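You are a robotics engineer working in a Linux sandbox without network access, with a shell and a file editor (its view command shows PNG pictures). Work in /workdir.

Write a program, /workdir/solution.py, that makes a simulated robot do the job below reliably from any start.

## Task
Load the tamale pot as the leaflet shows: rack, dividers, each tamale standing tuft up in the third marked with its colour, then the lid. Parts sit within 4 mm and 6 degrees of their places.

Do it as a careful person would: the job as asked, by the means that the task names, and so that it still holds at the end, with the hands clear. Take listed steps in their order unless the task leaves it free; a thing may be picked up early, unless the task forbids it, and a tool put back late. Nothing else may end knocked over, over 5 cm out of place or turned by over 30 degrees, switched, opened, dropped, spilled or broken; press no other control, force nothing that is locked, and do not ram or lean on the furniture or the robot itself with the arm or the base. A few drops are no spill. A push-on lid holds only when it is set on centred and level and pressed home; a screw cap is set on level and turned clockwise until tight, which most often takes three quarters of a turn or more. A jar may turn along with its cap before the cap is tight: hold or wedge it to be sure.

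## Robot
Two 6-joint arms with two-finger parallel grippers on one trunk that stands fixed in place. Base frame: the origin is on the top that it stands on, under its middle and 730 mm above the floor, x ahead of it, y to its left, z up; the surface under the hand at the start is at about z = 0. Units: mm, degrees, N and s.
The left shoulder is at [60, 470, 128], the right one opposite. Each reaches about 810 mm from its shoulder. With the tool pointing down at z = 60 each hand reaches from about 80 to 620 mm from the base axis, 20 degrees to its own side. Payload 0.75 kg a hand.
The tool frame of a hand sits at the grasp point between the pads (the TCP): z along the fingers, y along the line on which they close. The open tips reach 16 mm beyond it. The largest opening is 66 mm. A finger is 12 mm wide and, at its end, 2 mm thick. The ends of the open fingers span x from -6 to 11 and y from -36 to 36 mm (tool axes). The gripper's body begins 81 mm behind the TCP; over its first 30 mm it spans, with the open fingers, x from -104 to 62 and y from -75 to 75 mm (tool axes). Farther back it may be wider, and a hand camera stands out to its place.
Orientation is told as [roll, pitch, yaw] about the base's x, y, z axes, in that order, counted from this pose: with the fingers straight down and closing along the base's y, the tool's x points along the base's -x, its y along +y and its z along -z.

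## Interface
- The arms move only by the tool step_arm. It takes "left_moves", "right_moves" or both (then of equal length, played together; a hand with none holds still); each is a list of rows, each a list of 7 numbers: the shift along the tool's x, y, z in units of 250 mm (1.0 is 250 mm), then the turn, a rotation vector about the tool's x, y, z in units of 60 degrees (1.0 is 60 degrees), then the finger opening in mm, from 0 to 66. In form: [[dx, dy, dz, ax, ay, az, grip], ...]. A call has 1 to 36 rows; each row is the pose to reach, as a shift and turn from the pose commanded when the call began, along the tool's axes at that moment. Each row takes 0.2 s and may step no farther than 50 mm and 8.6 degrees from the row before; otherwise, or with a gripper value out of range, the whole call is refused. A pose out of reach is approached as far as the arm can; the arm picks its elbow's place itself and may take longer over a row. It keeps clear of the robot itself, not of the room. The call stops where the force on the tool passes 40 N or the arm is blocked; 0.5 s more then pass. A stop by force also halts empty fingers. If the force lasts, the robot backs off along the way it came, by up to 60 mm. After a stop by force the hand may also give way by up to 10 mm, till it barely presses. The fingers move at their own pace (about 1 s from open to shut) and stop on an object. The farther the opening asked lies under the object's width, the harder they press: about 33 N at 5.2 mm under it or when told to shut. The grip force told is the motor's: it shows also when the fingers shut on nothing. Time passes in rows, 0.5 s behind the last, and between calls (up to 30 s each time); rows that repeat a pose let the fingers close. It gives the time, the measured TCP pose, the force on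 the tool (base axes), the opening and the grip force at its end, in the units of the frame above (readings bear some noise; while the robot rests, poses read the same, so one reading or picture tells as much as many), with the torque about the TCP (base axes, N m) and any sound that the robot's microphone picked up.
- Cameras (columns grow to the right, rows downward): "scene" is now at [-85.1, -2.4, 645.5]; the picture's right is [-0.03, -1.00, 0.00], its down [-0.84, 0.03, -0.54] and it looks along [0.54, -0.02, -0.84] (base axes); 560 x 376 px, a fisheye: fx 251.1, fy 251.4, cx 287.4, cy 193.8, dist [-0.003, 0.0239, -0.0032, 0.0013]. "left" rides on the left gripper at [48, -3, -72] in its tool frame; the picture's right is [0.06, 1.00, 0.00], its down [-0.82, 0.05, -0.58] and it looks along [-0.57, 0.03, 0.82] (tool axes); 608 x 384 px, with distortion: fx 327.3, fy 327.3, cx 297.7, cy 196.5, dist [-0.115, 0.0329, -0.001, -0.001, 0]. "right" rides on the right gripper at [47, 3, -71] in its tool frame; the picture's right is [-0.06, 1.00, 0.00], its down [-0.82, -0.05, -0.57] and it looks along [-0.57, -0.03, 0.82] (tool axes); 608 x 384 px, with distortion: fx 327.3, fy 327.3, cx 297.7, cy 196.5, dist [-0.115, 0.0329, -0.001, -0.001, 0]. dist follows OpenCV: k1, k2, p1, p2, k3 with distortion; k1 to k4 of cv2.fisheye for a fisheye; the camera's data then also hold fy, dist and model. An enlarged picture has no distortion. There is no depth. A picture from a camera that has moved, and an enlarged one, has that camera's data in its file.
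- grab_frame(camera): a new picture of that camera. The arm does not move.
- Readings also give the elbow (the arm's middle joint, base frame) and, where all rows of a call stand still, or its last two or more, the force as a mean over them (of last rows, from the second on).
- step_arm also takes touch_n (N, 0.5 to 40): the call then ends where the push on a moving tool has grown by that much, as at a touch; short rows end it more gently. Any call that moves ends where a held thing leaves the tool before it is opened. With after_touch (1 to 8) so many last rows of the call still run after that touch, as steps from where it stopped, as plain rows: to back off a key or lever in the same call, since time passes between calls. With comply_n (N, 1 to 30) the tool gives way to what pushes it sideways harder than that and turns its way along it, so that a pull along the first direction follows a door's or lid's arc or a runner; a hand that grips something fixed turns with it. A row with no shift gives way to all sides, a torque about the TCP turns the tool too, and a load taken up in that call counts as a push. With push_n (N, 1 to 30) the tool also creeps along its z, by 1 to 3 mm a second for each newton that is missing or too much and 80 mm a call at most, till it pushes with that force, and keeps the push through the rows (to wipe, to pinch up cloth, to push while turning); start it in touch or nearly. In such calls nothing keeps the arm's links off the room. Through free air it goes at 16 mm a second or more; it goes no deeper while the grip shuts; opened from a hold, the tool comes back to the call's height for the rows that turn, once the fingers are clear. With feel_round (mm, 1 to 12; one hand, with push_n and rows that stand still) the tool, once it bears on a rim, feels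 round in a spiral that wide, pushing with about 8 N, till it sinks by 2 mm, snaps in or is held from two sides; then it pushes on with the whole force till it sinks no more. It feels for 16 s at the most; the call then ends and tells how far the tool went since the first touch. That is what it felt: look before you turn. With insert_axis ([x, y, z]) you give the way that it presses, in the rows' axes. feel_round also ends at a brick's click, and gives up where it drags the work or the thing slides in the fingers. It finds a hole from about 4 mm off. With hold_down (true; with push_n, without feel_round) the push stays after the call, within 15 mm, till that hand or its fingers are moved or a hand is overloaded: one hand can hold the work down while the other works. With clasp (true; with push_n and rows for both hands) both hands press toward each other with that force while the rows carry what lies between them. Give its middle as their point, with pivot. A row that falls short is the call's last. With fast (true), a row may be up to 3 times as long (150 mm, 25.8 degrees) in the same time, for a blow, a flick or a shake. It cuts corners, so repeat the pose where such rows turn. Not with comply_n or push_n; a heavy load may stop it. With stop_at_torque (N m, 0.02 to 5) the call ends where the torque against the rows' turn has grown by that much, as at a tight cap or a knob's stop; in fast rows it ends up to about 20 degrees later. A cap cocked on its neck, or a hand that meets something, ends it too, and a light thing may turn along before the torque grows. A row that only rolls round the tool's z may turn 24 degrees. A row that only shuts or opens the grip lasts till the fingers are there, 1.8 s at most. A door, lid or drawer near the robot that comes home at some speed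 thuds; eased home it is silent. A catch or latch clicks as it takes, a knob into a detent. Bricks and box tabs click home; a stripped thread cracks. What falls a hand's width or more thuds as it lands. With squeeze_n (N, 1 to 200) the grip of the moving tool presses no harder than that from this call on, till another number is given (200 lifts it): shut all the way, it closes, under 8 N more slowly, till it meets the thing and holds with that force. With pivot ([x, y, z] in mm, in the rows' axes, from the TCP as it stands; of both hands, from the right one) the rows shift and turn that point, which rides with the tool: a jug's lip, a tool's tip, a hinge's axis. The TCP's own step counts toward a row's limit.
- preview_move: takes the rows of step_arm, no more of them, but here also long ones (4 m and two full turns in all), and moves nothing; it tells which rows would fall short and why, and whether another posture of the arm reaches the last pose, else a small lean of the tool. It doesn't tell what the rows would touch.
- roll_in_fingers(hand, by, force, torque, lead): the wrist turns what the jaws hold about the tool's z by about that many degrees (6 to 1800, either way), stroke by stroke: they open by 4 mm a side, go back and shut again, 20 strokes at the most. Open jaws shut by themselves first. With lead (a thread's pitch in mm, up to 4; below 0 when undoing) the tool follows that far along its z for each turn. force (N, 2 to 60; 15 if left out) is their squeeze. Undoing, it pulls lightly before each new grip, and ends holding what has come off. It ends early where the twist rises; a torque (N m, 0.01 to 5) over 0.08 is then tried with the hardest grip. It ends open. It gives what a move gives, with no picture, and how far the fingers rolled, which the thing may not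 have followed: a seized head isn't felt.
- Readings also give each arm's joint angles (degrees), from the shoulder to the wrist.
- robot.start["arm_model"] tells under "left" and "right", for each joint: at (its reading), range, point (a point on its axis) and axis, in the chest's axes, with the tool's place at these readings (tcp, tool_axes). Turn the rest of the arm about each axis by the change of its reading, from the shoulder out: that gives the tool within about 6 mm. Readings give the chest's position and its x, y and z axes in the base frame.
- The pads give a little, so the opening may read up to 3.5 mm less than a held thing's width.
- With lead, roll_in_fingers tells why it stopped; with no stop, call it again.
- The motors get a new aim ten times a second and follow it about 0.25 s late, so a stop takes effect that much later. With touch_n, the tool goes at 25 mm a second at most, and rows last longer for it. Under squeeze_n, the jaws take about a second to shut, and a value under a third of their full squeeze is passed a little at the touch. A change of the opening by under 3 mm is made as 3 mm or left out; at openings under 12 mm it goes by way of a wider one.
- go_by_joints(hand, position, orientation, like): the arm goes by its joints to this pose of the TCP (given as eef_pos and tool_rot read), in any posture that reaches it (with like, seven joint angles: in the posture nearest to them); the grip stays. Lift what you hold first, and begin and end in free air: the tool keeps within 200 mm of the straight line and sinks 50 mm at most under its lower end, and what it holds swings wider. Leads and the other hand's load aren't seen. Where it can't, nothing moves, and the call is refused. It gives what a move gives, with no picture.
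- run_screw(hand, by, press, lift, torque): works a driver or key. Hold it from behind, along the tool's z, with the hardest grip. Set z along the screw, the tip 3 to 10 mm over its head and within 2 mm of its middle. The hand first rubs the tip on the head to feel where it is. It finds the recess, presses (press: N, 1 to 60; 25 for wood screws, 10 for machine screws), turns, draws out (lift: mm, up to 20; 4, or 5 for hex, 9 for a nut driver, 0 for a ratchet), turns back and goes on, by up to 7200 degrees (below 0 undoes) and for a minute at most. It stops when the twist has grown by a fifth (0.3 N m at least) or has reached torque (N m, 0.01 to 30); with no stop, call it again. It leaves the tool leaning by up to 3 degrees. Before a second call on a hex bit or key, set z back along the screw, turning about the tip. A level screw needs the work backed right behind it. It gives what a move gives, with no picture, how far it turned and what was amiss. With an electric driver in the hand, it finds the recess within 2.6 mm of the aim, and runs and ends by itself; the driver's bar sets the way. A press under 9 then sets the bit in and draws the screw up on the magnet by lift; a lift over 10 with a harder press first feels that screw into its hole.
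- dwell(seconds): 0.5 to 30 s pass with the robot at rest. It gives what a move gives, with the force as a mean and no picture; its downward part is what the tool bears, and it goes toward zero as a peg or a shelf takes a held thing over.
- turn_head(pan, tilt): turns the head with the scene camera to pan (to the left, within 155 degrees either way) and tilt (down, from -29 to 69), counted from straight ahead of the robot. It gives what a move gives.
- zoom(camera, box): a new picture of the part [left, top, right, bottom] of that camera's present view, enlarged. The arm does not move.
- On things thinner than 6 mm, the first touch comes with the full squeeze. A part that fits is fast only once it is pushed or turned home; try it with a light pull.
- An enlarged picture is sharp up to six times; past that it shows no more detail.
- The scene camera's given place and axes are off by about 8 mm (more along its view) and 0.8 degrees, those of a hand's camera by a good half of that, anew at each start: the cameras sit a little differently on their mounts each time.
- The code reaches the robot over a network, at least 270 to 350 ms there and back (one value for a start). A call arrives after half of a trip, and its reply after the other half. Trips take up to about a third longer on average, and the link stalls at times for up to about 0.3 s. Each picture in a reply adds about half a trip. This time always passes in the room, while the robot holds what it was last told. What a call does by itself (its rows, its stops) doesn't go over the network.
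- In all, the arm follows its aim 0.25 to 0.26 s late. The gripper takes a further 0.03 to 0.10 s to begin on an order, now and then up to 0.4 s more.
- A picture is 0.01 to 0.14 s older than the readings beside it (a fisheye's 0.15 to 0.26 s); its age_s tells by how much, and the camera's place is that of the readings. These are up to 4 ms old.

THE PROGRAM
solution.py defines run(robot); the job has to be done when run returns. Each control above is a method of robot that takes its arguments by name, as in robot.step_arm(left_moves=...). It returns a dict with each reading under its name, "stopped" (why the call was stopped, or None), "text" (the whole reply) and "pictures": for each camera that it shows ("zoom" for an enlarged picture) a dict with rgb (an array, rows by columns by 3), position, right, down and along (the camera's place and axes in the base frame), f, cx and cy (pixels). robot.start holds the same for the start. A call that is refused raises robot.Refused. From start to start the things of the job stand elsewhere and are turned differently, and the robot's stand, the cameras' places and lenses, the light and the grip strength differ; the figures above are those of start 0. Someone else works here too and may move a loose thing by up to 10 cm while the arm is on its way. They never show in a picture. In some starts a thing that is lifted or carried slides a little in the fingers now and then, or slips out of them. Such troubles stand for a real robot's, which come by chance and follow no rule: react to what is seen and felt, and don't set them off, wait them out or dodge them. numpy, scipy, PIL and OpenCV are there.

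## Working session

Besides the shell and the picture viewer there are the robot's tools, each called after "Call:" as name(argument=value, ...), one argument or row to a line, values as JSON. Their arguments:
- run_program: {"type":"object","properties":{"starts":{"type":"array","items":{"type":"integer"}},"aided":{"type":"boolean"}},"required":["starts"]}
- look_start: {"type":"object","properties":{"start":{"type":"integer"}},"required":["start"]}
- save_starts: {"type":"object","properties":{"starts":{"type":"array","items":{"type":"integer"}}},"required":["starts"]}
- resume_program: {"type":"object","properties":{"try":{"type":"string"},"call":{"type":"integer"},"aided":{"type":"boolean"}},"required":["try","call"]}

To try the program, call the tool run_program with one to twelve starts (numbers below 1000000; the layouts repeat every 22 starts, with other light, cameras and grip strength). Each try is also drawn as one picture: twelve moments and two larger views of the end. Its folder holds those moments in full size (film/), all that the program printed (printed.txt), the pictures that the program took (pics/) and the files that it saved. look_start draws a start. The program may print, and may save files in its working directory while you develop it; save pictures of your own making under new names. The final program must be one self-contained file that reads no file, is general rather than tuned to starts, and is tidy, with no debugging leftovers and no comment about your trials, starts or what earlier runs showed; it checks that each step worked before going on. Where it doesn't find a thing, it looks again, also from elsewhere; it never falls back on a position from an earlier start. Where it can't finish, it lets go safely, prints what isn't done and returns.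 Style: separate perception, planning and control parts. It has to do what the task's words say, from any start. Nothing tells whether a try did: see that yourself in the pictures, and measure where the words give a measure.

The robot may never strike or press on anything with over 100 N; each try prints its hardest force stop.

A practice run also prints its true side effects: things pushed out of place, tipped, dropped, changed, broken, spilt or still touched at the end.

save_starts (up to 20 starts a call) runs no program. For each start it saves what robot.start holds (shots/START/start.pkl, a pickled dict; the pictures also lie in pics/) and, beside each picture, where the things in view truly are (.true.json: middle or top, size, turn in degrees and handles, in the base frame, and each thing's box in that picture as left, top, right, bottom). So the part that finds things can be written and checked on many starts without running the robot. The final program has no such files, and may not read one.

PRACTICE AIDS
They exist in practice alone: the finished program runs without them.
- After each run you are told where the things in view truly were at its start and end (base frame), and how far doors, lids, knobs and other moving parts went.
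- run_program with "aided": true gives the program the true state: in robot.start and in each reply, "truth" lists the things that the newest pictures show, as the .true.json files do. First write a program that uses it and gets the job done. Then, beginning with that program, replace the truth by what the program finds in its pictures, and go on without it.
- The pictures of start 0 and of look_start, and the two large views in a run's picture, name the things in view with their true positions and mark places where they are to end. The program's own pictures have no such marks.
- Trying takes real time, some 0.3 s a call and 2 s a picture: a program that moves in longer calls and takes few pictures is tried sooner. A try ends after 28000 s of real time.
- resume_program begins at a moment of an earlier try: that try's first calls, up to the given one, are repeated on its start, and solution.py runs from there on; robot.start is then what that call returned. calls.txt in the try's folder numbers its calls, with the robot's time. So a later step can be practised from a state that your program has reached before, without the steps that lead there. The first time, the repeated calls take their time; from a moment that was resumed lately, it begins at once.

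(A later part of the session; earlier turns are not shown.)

Call:
run_program(
  starts=[200,201,202,203,204,205,206,207,208,209,210],
)

```text
start 200: the program ran to its end; ended at 690 s after 467 calls; force stops 0; side effects: none; picture: runs/033_start200/film.png
truly, at the start (base frame, mm): steaming rack middle [249.0, 213.0, 63.0], turned -90.0 degrees; divider middle [447.0, -170.0, 58.0], turned 0.0 degrees; divider middle [447.0, -240.0, 58.0], turned 0.0 degrees; divider middle [447.0, -310.0, 58.0], turned 0.0 degrees; green tamale middle [265.0, -270.0, 59.0], turned -34.0 degrees; green tamale middle [304.0, -388.0, 59.0], turned -150.0 degrees; green tamale middle [-2.0, -226.0, 50.0], turned -42.0 degrees; red tamale middle [168.0, -236.0, 59.0], turned 78.0 degrees; red tamale middle [365.0, -178.0, 59.0], turned 155.0 degrees; red tamale middle [425.0, -412.0, 50.0], turned 128.0 degrees; pink tamale middle [62.0, -107.0, 50.0], turned -156.0 degrees; pink tamale middle [102.0, 15.0, 50.0], turned 172.0 degrees; pink tamale middle [342.0, -242.0, 59.0], turned -74.0 degrees; tamale pot lid middle [420.0, 290.0, 31.0], turned -90.0 degrees; milk fudge middle [230.0, 701.0, 9.0], turned 176.0 degrees
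truly, at the end (base frame, mm): tamale pot lid middle [334.0, -2.0, 166.0], turned -120.0 degrees; milk fudge middle [230.0, 701.0, 9.0], turned 176.0 degrees; coconut bar middle [90.0, 691.0, 9.0], turned -175.0 degrees; pink gift box right inner wall middle [120.0, 768.0, 1.0], turned to 0.0 degrees (shut 90.0, open 0.0); pink gift box right lid wing middle [280.0, 839.0, 1.0], turned to 0.0 degrees (shut 90.0, open 0.0); pink gift box right back ear middle [198.0, 829.0, 1.0], turned to 0.0 degrees (shut 90.0, open 0.0)
truly, parts that move: pink gift box right inner wall turns from 90 (shut) to 0 (open) degrees: 0 at the start, 0 to 0 on the way, 0 at the end; pink gift box right lid wing turns from 90 (shut) to 0 (open) degrees: 0 at the start, 0 to 0 on the way, 0 at the end; pink gift box right back ear turns from 90 (shut) to 0 (open) degrees: 0 at the start, 0 to 0 on the way, 0 at the end
Done: the pot is loaded and the lid is on.

start 201: the program ran to its end; ended at 834 s after 550 calls; force stops 0; side effects: none; picture: runs/033_start201/film.png
truly, at the start (base frame, mm): steaming rack middle [198.0, 280.0, 61.0], turned 177.0 degrees; divider middle [447.0, -170.0, 58.0], turned 0.0 degrees; divider middle [447.0, -240.0, 58.0], turned 0.0 degrees; divider middle [447.0, -310.0, 58.0], turned 0.0 degrees; green tamale middle [79.0, -55.0, 19.0], turned 89.0 degrees; green tamale middle [160.0, 45.0, 59.0], turned -142.0 degrees; green tamale middle [81.0, -162.0, 50.0], turned -66.0 degrees; red tamale middle [249.0, -376.0, 59.0], turned 91.0 degrees; red tamale middle [478.0, -118.0, 59.0], turned -14.0 degrees; red tamale middle [359.0, -252.0, 59.0], turned -100.0 degrees; pink tamale middle [176.0, -256.0, 59.0],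 turned 154.0 degrees; pink tamale middle [260.0, -263.0, 59.0], turned -62.0 degrees; pink tamale middle [458.0, -372.0, 59.0], turned -180.0 degrees; tamale pot lid middle [498.0, 351.0, 31.0], turned 0.0 degrees; milk fudge middle [230.0, 701.0, 9.0], turned 176.0 degrees; coconut bar middle [90.0, 691.0, 9.0], turned -175.0 degrees
truly, at the end (base frame, mm): tamale pot lid middle [333.0, -2.0, 166.0], turned -50.0 degrees; milk fudge middle [230.0, 701.0, 9.0], turned 176.0 degrees; coconut bar middle [90.0, 691.0, 9.0], turned -175.0 degrees; pink gift box right inner wall middle [120.0, 768.0, 1.0], turned to 0.0 degrees (shut 90.0, open 0.0); pink gift box right lid wing middle [280.0, 839.0, 1.0], turned to 0.0 degrees (shut 90.0, open 0.0); pink gift box right back ear middle [198.0, 829.0, 1.0], turned to 0.0 degrees (shut 90.0, open 0.0)
truly, parts that move: pink gift box right inner wall turns from 90 (shut) to 0 (open) degrees: 0 at the start, 0 to 0 on the way, 0 at the end; pink gift box right lid wing turns from 90 (shut) to 0 (open) degrees: 0 at the start, 0 to 0 on the way, 0 at the end; pink gift box right back ear turns from 90 (shut) to 0 (open) degrees: 0 at the start, 0 to 0 on the way, 0 at the end
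Done: the pot is loaded and the lid is on.

start 202: the program ran to its end; ended at 799 s after 547 calls; force stops 0; side effects: none; picture: runs/033_start202/film.png
truly, at the start (base frame, mm): steaming rack middle [198.0, 292.0, 61.0], turned -78.0 degrees; divider middle [447.0, -170.0, 58.0], turned 0.0 degrees; divider middle [447.0, -240.0, 58.0], turned 0.0 degrees; divider middle [447.0, -310.0, 58.0], turned 0.0 degrees; green tamale middle [205.0, -118.0, 59.0], turned -3.0 degrees; green tamale middle [202.0, -378.0, 59.0], turned 139.0 degrees; green tamale middle [266.0, -218.0, 59.0], turned 35.0 degrees; red tamale middle [127.0, 35.0, 50.0], turned -12.0 degrees; red tamale middle [342.0, -172.0, 59.0], turned 98.0 degrees; red tamale middle [347.0, -366.0, 59.0], turned -30.0 degrees; pink tamale middle [163.0, -286.0, 59.0], turned -88.0 degrees; pink tamale middle [84.0, -191.0, 19.0], turned -92.0 degrees; pink tamale middle [315.0, -288.0, 59.0], turned -34.0 degrees; tamale pot lid middle [420.0, 290.0, 31.0], turned -90.0 degrees; milk fudge middle [230.0, 701.0, 9.0], turned 176.0 degrees
truly, at the end (base frame, mm): tamale pot lid middle [333.0, -2.0, 166.0], turned -120.0 degrees; milk fudge middle [230.0, 701.0, 9.0], turned 176.0 degrees; coconut bar middle [90.0, 691.0, 9.0], turned -175.0 degrees; pink gift box right inner wall middle [120.0, 768.0, 1.0], turned to 0.0 degrees (shut 90.0, open 0.0); pink gift box right lid wing middle [280.0, 839.0, 1.0], turned to 0.0 degrees (shut 90.0, open 0.0); pink gift box right back ear middle [198.0, 829.0, 1.0], turned to 0.0 degrees (shut 90.0, open 0.0); pink gift box right wall top middle [120.0, 796.0, 1.0], turned to 0.0 degrees (shut 90.0, open 0.0)
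truly, parts that move: pink gift box right inner wall turns from 90 (shut) to 0 (open) degrees: 0 at the start, 0 to 0 on the way, 0 at the end; pink gift box right lid wing turns from 90 (shut) to 0 (open) degrees: 0 at the start, 0 to 0 on the way, 0 at the end; pink gift box right back ear turns from 90 (shut) to 0 (open) degrees: 0 at the start, 0 to 0 on the way, 0 at the end; pink gift box right wall top turns from 90 (shut) to 0 (open) degrees: 0 at the start, 0 to 0 on the way, 0 at the end
Done: the pot is loaded and the lid is on.

start 203: the program ran to its end; ended at 731 s after 483 calls; force stops 0; side effects: none; picture: runs/033_start203/film.png
truly, at the start (base frame, mm): steaming rack middle [181.0, 281.0, 61.0], turned 154.0 degrees; divider middle [447.0, -170.0, 58.0], turned 0.0 degrees; divider middle [447.0, -240.0, 58.0], turned 0.0 degrees; divider middle [447.0, -310.0, 58.0], turned 0.0 degrees; green tamale middle [116.0, -7.0, 50.0], turned -61.0 degrees; green tamale middle [15.0, -159.0, 50.0], turned 105.0 degrees; green tamale middle [230.0, -467.0, 19.0], turned -179.0 degrees; red tamale middle [67.0, -75.0, 50.0], turned 99.0 degrees; red tamale middle [342.0, -172.0, 59.0], turned 98.0 degrees; red tamale middle [502.0, -361.0, 59.0], turned 34.0 degrees; pink tamale middle [218.0, -292.0, 59.0], turned 119.0 degrees; pink tamale middle [200.0, -224.0, 59.0], turned -121.0 degrees; pink tamale middle [329.0, -337.0, 59.0], turned -87.0 degrees; tamale pot lid middle [465.0, 363.0, 31.0], turned -28.0 degrees; milk fudge middle [230.0, 701.0, 9.0], turned 176.0 degrees; tamale pot middle [332.0, -2.0, 80.0], turned -90.0 degrees
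truly, at the end (base frame, mm): tamale pot lid middle [333.0, -2.0, 166.0], turned -78.0 degrees; milk fudge middle [230.0, 701.0, 9.0], turned 176.0 degrees; coconut bar middle [90.0, 691.0, 9.0], turned -175.0 degrees; pink gift box right inner wall middle [120.0, 768.0, 1.0], turned to 0.0 degrees (shut 90.0, open 0.0); pink gift box right lid wing middle [280.0, 839.0, 1.0], turned to 0.0 degrees (shut 90.0, open 0.0); pink gift box right back ear middle [198.0, 829.0, 1.0], turned to 0.0 degrees (shut 90.0, open 0.0)
truly, parts that move: pink gift box right inner wall turns from 90 (shut) to 0 (open) degrees: 0 at the start, 0 to 0 on the way, 0 at the end; pink gift box right lid wing turns from 90 (shut) to 0 (open) degrees: 0 at the start, 0 to 0 on the way, 0 at the end; pink gift box right back ear turns from 90 (shut) to 0 (open) degrees: 0 at the start, 0 to 0 on the way, 0 at the end
Done: the pot is loaded and the lid is on.

start 204: the program ran to its end; ended at 834 s after 540 calls; force stops 0; side effects: none; picture: runs/033_start204/film.png
truly, at the start (base frame, mm): steaming rack middle [177.0, 282.0, 58.0], turned -31.0 degrees; divider middle [447.0, -170.0, 58.0], turned 0.0 degrees; divider middle [447.0, -240.0, 58.0], turned 0.0 degrees; divider middle [447.0, -310.0, 58.0], turned 0.0 degrees; green tamale middle [32.0, -87.0, 50.0], turned -80.0 degrees; green tamale middle [248.0, -253.0, 59.0], turned -43.0 degrees; green tamale middle [266.0, -376.0, 59.0], turned 165.0 degrees; red tamale middle [73.0, -274.0, 19.0], turned 90.0 degrees; red tamale middle [467.0, 88.0, 59.0], turned -157.0 degrees; red tamale middle [445.0, -379.0, 59.0], turned -138.0 degrees; pink tamale middle [199.0, -354.0, 59.0],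 turned -171.0 degrees; pink tamale middle [182.0, 51.0, 59.0], turned -51.0 degrees; pink tamale middle [363.0, -386.0, 59.0], turned -96.0 degrees; tamale pot lid middle [420.0, 290.0, 31.0], turned -90.0 degrees; milk fudge middle [230.0, 701.0, 9.0], turned 176.0 degrees; coconut bar middle [90.0, 691.0, 9.0], turned -175.0 degrees
truly, at the end (base frame, mm): tamale pot lid middle [331.0, -2.0, 166.0], turned -109.0 degrees; milk fudge middle [230.0, 701.0, 9.0], turned 176.0 degrees; coconut bar middle [90.0, 691.0, 9.0], turned -175.0 degrees; pink gift box right inner wall middle [120.0, 768.0, 1.0], turned to 0.0 degrees (shut 90.0, open 0.0); pink gift box right lid wing middle [280.0, 839.0, 1.0], turned to 0.0 degrees (shut 90.0, open 0.0); pink gift box right back ear middle [198.0, 829.0, 1.0], turned to 0.0 degrees (shut 90.0, open 0.0)
truly, parts that move: pink gift box right inner wall turns from 90 (shut) to 0 (open) degrees: 0 at the start, 0 to 0 on the way, 0 at the end; pink gift box right lid wing turns from 90 (shut) to 0 (open) degrees: 0 at the start, 0 to 0 on the way, 0 at the end; pink gift box right back ear turns from 90 (shut) to 0 (open) degrees: 0 at the start, 0 to 0 on the way, 0 at the end
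Setback: the lid is not where it was
Done: the pot is loaded and the lid is on.

start 205: the program ran to its end; ended at 835 s after 539 calls; force stops 0; side effects: none; picture: runs/033_start205/film.png
truly, at the start (base frame, mm): steaming rack middle [249.0, 213.0, 63.0], turned -90.0 degrees; divider middle [447.0, -170.0, 58.0], turned 0.0 degrees; divider middle [447.0, -240.0, 58.0], turned 0.0 degrees; divider middle [447.0, -310.0, 58.0], turned 0.0 degrees; green tamale middle [118.0, -203.0, 50.0], turned 110.0 degrees; green tamale middle [189.0, -120.0, 59.0], turned 58.0 degrees; green tamale middle [118.0, -307.0, 50.0], turned -89.0 degrees; red tamale middle [265.0, -468.0, 20.0], turned -180.0 degrees; red tamale middle [350.0, -196.0, 59.0], turned -160.0 degrees; red tamale middle [443.0, -375.0, 59.0], turned -148.0 degrees; pink tamale middle [66.0, -77.0, 50.0], turned 46.0 degrees; pink tamale middle [82.0, 70.0, 19.0], turned -88.0 degrees; pink tamale middle [318.0, -292.0, 59.0], turned -10.0 degrees; tamale pot lid middle [492.0, 359.0, 31.0], turned 71.0 degrees; milk fudge middle [230.0, 701.0, 9.0], turned 176.0 degrees; coconut bar middle [90.0, 691.0, 9.0], turned -175.0 degrees
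truly, at the end (base frame, mm): tamale pot lid middle [333.0, -2.0, 166.0], turned 21.0 degrees; milk fudge middle [230.0, 701.0, 9.0], turned 176.0 degrees; coconut bar middle [90.0, 691.0, 9.0], turned -175.0 degrees; pink gift box right inner wall middle [120.0, 768.0, 1.0], turned to 0.0 degrees (shut 90.0, open 0.0); pink gift box right lid wing middle [280.0, 839.0, 1.0], turned to 0.0 degrees (shut 90.0, open 0.0); pink gift box right back ear middle [198.0, 829.0, 1.0], turned to 0.0 degrees (shut 90.0, open 0.0)
truly, parts that move: pink gift box right inner wall turns from 90 (shut) to 0 (open) degrees: 0 at the start, 0 to 0 on the way, 0 at the end; pink gift box right lid wing turns from 90 (shut) to 0 (open) degrees: 0 at the start, 0 to 0 on the way, 0 at the end; pink gift box right back ear turns from 90 (shut) to 0 (open) degrees: 0 at the start, 0 to 0 on the way, 0 at the end
Done: the pot is loaded and the lid is on.

start 206: the program ran to its end; ended at 1051 s after 644 calls; force stops 0; side effects: none; picture: runs/033_start206/film.png
truly, at the start (base frame, mm): steaming rack middle [165.0, 263.0, 61.0], turned 162.0 degrees; divider middle [447.0, -170.0, 58.0], turned 0.0 degrees; divider middle [447.0, -240.0, 58.0], turned 0.0 degrees; divider middle [447.0, -310.0, 58.0], turned 0.0 degrees; green tamale middle [190.0, -122.0, 59.0], turned 119.0 degrees; green tamale middle [33.0, -204.0, 50.0], turned 174.0 degrees; green tamale middle [262.0, -473.0, 19.0], turned 5.0 degrees; red tamale middle [273.0, -242.0, 59.0], turned -52.0 degrees; red tamale middle [342.0, -172.0, 59.0], turned 98.0 degrees; red tamale middle [528.0, -470.0, 20.0], turned 179.0 degrees; pink tamale middle [172.0, -319.0, 59.0],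 turned -103.0 degrees; pink tamale middle [193.0, -252.0, 59.0], turned -55.0 degrees; pink tamale middle [342.0, -242.0, 59.0], turned -74.0 degrees; tamale pot lid middle [420.0, 290.0, 31.0], turned -90.0 degrees; milk fudge middle [230.0, 701.0, 9.0], turned 176.0 degrees; tamale pot middle [332.0, -2.0, 80.0], turned -90.0 degrees
truly, at the end (base frame, mm): tamale pot lid middle [330.0, 1.0, 166.0], turned -120.0 degrees; milk fudge middle [230.0, 701.0, 9.0], turned 176.0 degrees; coconut bar middle [90.0, 691.0, 9.0], turned -175.0 degrees; pink gift box right inner wall middle [120.0, 768.0, 1.0], turned to 0.0 degrees (shut 90.0, open 0.0); pink gift box right lid wing middle [280.0, 839.0, 1.0], turned to 0.0 degrees (shut 90.0, open 0.0); pink gift box right back ear middle [198.0, 829.0, 1.0], turned to 0.0 degrees (shut 90.0, open 0.0)
truly, parts that move: pink gift box right inner wall turns from 90 (shut) to 0 (open) degrees: 0 at the start, 0 to 0 on the way, 0 at the end; pink gift box right lid wing turns from 90 (shut) to 0 (open) degrees: 0 at the start, 0 to 0 on the way, 0 at the end; pink gift box right back ear turns from 90 (shut) to 0 (open) degrees: 0 at the start, 0 to 0 on the way, 0 at the end
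Done: the pot is loaded and the lid is on.

start 207: the program ran to its end; ended at 826 s after 529 calls; force stops 0; side effects: none; picture: runs/033_start207/film.png
truly, at the start (base frame, mm): steaming rack middle [227.0, 270.0, 63.0], turned -72.0 degrees; divider middle [447.0, -170.0, 58.0], turned 0.0 degrees; divider middle [447.0, -240.0, 58.0], turned 0.0 degrees; divider middle [447.0, -310.0, 58.0], turned 0.0 degrees; green tamale middle [54.0, -306.0, 50.0], turned -164.0 degrees; green tamale middle [230.0, -474.0, 19.0], turned 4.0 degrees; green tamale middle [90.0, 27.0, 50.0], turned -34.0 degrees; red tamale middle [31.0, -120.0, 50.0], turned -28.0 degrees; red tamale middle [342.0, -172.0, 59.0], turned 98.0 degrees; red tamale middle [321.0, -376.0, 59.0], turned -62.0 degrees; pink tamale middle [203.0, -274.0, 59.0], turned 103.0 degrees; pink tamale middle [184.0, -26.0, 59.0], turned -135.0 degrees; pink tamale middle [325.0, -288.0, 59.0], turned 71.0 degrees; tamale pot lid middle [475.0, 372.0, 31.0], turned 69.0 degrees; milk fudge middle [230.0, 701.0, 9.0], turned 176.0 degrees; tamale pot middle [332.0, -2.0, 80.0], turned -90.0 degrees
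truly, at the end (base frame, mm): tamale pot lid middle [333.0, -2.0, 166.0], turned 18.0 degrees; milk fudge middle [230.0, 701.0, 9.0], turned 176.0 degrees; coconut bar middle [90.0, 691.0, 9.0], turned -175.0 degrees; pink gift box right inner wall middle [120.0, 768.0, 1.0], turned to 0.0 degrees (shut 90.0, open 0.0); pink gift box right lid wing middle [280.0, 839.0, 1.0], turned to 0.0 degrees (shut 90.0, open 0.0); pink gift box right back ear middle [198.0, 829.0, 1.0], turned to 0.0 degrees (shut 90.0, open 0.0)
truly, parts that move: pink gift box right inner wall turns from 90 (shut) to 0 (open) degrees: 0 at the start, 0 to 0 on the way, 0 at the end; pink gift box right lid wing turns from 90 (shut) to 0 (open) degrees: 0 at the start, 0 to 0 on the way, 0 at the end; pink gift box right back ear turns from 90 (shut) to 0 (open) degrees: 0 at the start, 0 to 0 on the way, 0 at the end
Done: the pot is loaded and the lid is on.

start 208: the program ran to its end; ended at 841 s after 546 calls; force stops 0; side effects: none; picture: runs/033_start208/film.png
truly, at the start (base frame, mm): steaming rack middle [249.0, 213.0, 63.0], turned -90.0 degrees; divider middle [447.0, -170.0, 58.0], turned 0.0 degrees; divider middle [447.0, -240.0, 58.0], turned 0.0 degrees; divider middle [447.0, -310.0, 58.0], turned 0.0 degrees; green tamale middle [73.0, -138.0, 20.0], turned -90.0 degrees; green tamale middle [63.0, -265.0, 50.0], turned 114.0 degrees; green tamale middle [163.0, -52.0, 59.0], turned 74.0 degrees; red tamale middle [-8.0, -261.0, 50.0], turned -163.0 degrees; red tamale middle [358.0, -358.0, 59.0], turned -77.0 degrees; pink tamale middle [249.0, -382.0, 59.0], turned 139.0 degrees; pink tamale middle [272.0, -172.0, 59.0],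 turned -121.0 degrees; pink tamale middle [342.0, -242.0, 59.0], turned -74.0 degrees; tamale pot lid middle [420.0, 290.0, 31.0], turned -90.0 degrees; milk fudge middle [230.0, 701.0, 9.0], turned 176.0 degrees; tamale pot middle [332.0, -2.0, 80.0], turned -90.0 degrees; coconut bar middle [90.0, 691.0, 9.0], turned -175.0 degrees
truly, at the end (base frame, mm): tamale pot lid middle [332.0, -2.0, 166.0], turned -120.0 degrees; milk fudge middle [230.0, 701.0, 9.0], turned 176.0 degrees; coconut bar middle [90.0, 691.0, 9.0], turned -175.0 degrees; pink gift box right inner wall middle [120.0, 768.0, 1.0], turned to 0.0 degrees (shut 90.0, open 0.0); pink gift box right lid wing middle [280.0, 839.0, 1.0], turned to 0.0 degrees (shut 90.0, open 0.0); pink gift box right back ear middle [198.0, 829.0, 1.0], turned to 0.0 degrees (shut 90.0, open 0.0)
truly, parts that move: pink gift box right inner wall turns from 90 (shut) to 0 (open) degrees: 0 at the start, 0 to 0 on the way, 0 at the end; pink gift box right lid wing turns from 90 (shut) to 0 (open) degrees: 0 at the start, 0 to 0 on the way, 0 at the end; pink gift box right back ear turns from 90 (shut) to 0 (open) degrees: 0 at the start, 0 to 0 on the way, 0 at the end
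Setback: the right arm finds no free way
Done: the pot is loaded and the lid is on.

start 209: the program ran to its end; ended at 940 s after 602 calls; force stops 0; side effects: none; picture: runs/033_start209/film.png
truly, at the start (base frame, mm): steaming rack middle [177.0, 242.0, 61.0], turned -83.0 degrees; divider middle [447.0, -170.0, 58.0], turned 0.0 degrees; divider middle [447.0, -240.0, 58.0], turned 0.0 degrees; divider middle [447.0, -310.0, 58.0], turned 0.0 degrees; green tamale middle [94.0, -174.0, 50.0], turned 96.0 degrees; green tamale middle [259.0, -207.0, 59.0], turned -98.0 degrees; green tamale middle [272.0, -312.0, 59.0], turned 4.0 degrees; red tamale middle [74.0, -306.0, 50.0], turned 85.0 degrees; red tamale middle [449.0, -472.0, 20.0], turned -2.0 degrees; pink tamale middle [271.0, -378.0, 59.0], turned 98.0 degrees; pink tamale middle [201.0, -380.0, 59.0], turned 124.0 degrees; pink tamale middle [353.0, -274.0, 59.0], turned -155.0 degrees; tamale pot lid middle [420.0, 290.0, 31.0], turned -90.0 degrees; milk fudge middle [230.0, 701.0, 9.0], turned 176.0 degrees; tamale pot middle [332.0, -2.0, 80.0], turned -90.0 degrees; steamer board middle [337.0, -2.0, 14.0], turned -90.0 degrees
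truly, at the end (base frame, mm): tamale pot lid middle [332.0, -2.0, 166.0], turned -121.0 degrees; milk fudge middle [230.0, 701.0, 9.0], turned 176.0 degrees; coconut bar middle [90.0, 691.0, 9.0], turned -175.0 degrees; pink gift box right inner wall middle [120.0, 768.0, 1.0], turned to 0.0 degrees (shut 90.0, open 0.0); pink gift box right lid wing middle [280.0, 839.0, 1.0], turned to 0.0 degrees (shut 90.0, open 0.0); pink gift box right back ear middle [198.0, 829.0, 1.0], turned to 0.0 degrees (shut 90.0, open 0.0)
truly, parts that move: pink gift box right inner wall turns from 90 (shut) to 0 (open) degrees: 0 at the start, 0 to 0 on the way, 0 at the end; pink gift box right lid wing turns from 90 (shut) to 0 (open) degrees: 0 at the start, 0 to 0 on the way, 0 at the end; pink gift box right back ear turns from 90 (shut) to 0 (open) degrees: 0 at the start, 0 to 0 on the way, 0 at the end
Setback: the red tamale is not where it was
Done: the pot is loaded and the lid is on.

start 210: the program ran to its end; ended at 972 s after 613 calls; force stops 0; side effects: none; picture: runs/033_start210/film.png
truly, at the start (base frame, mm): steaming rack middle [168.0, 268.0, 58.0], turned 98.0 degrees; divider middle [447.0, -170.0, 58.0], turned 0.0 degrees; divider middle [447.0, -240.0, 58.0], turned 0.0 degrees; divider middle [447.0, -310.0, 58.0], turned 0.0 degrees; green tamale middle [189.0, -142.0, 59.0], turned 127.0 degrees; green tamale middle [249.0, -247.0, 59.0], turned -69.0 degrees; green tamale middle [72.0, -311.0, 20.0], turned -88.0 degrees; red tamale middle [175.0, 4.0, 59.0], turned 44.0 degrees; red tamale middle [342.0, -172.0, 59.0], turned 98.0 degrees; red tamale middle [363.0, -358.0, 59.0], turned 69.0 degrees;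 pink tamale middle [49.0, -128.0, 50.0], turned -97.0 degrees; pink tamale middle [272.0, -172.0, 59.0], turned -121.0 degrees; pink tamale middle [446.0, -363.0, 59.0], turned 160.0 degrees; tamale pot lid middle [420.0, 290.0, 31.0], turned -90.0 degrees; milk fudge middle [230.0, 701.0, 9.0], turned 176.0 degrees; coconut bar middle [90.0, 691.0, 9.0], turned -175.0 degrees
truly, at the end (base frame, mm): tamale pot lid middle [333.0, -2.0, 166.0], turned -120.0 degrees; milk fudge middle [230.0, 701.0, 9.0], turned 176.0 degrees; coconut bar middle [90.0, 691.0, 9.0], turned -175.0 degrees; pink gift box right inner wall middle [120.0, 768.0, 1.0], turned to 0.0 degrees (shut 90.0, open 0.0); pink gift box right lid wing middle [280.0, 839.0, 1.0], turned to 0.0 degrees (shut 90.0, open 0.0); pink gift box right back ear middle [198.0, 829.0, 1.0], turned to 0.0 degrees (shut 90.0, open 0.0)
truly, parts that move: pink gift box right inner wall turns from 90 (shut) to 0 (open) degrees: 0 at the start, 0 to 0 on the way, 0 at the end; pink gift box right lid wing turns from 90 (shut) to 0 (open) degrees: 0 at the start, 0 to 0 on the way, 0 at the end; pink gift box right back ear turns from 90 (shut) to 0 (open) degrees: 0 at the start, 0 to 0 on the way, 0 at the end
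Setback: the green tamale has slipped
Done: the pot is loaded and the lid is on.
```

```bash
cd /workdir; cat dev/prelid.py; export OMP_NUM_THREADS=1; python3 dev/prelid.py 033; ls runs/033_start200 runs/033_start200/pics | head -30
```

```text
import sys,glob,re,cv2,numpy as np
tiles=[]
for d in sorted(sum((glob.glob('/workdir/runs/%s*'%p) for p in sys.argv[1:]),[])):
    P=sorted(glob.glob(d+'/pics/*.png'),key=lambda f:int(re.search(r'(\d+)_',f.split('/')[-1]).group(1)))
    K=[f.split('_')[-1][0] for f in P]; s=''.join(K); i=s.rfind('zzrrr')
    im=cv2.imread(P[i+1]); im=cv2.resize(im,(380,380),interpolation=cv2.INTER_AREA)
    h=cv2.imread(P[i+3]); h=cv2.resize(h,(380,240),interpolation=cv2.INTER_AREA)
    t=np.vstack([im,h]); cv2.putText(t,d.split('_')[-1],(5,20),0,0.7,(0,255,255),2); tiles.append(t)
while len(tiles)%5: tiles.append(0*tiles[0])
cv2.imwrite('/tmp/m.png',np.vstack([np.hstack(tiles[k:k+5]) for k in range(0,len(tiles),5)]))
runs/033_start200:
calls.txt
film
film.png
pics
printed.txt
solution.py

runs/033_start200/pics:
000_left.json
000_left.png
000_right.json
000_right.png
000_scene.json
000_scene.png
007_scene.json
007_scene.png
008_zoom.json
008_zoom.png
012_left.json
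012_left.png
015_left.json
015_left.png
020_left.json
020_left.png
023_left.json
023_left.png
027_left.json
027_left.png
031_left.json
```

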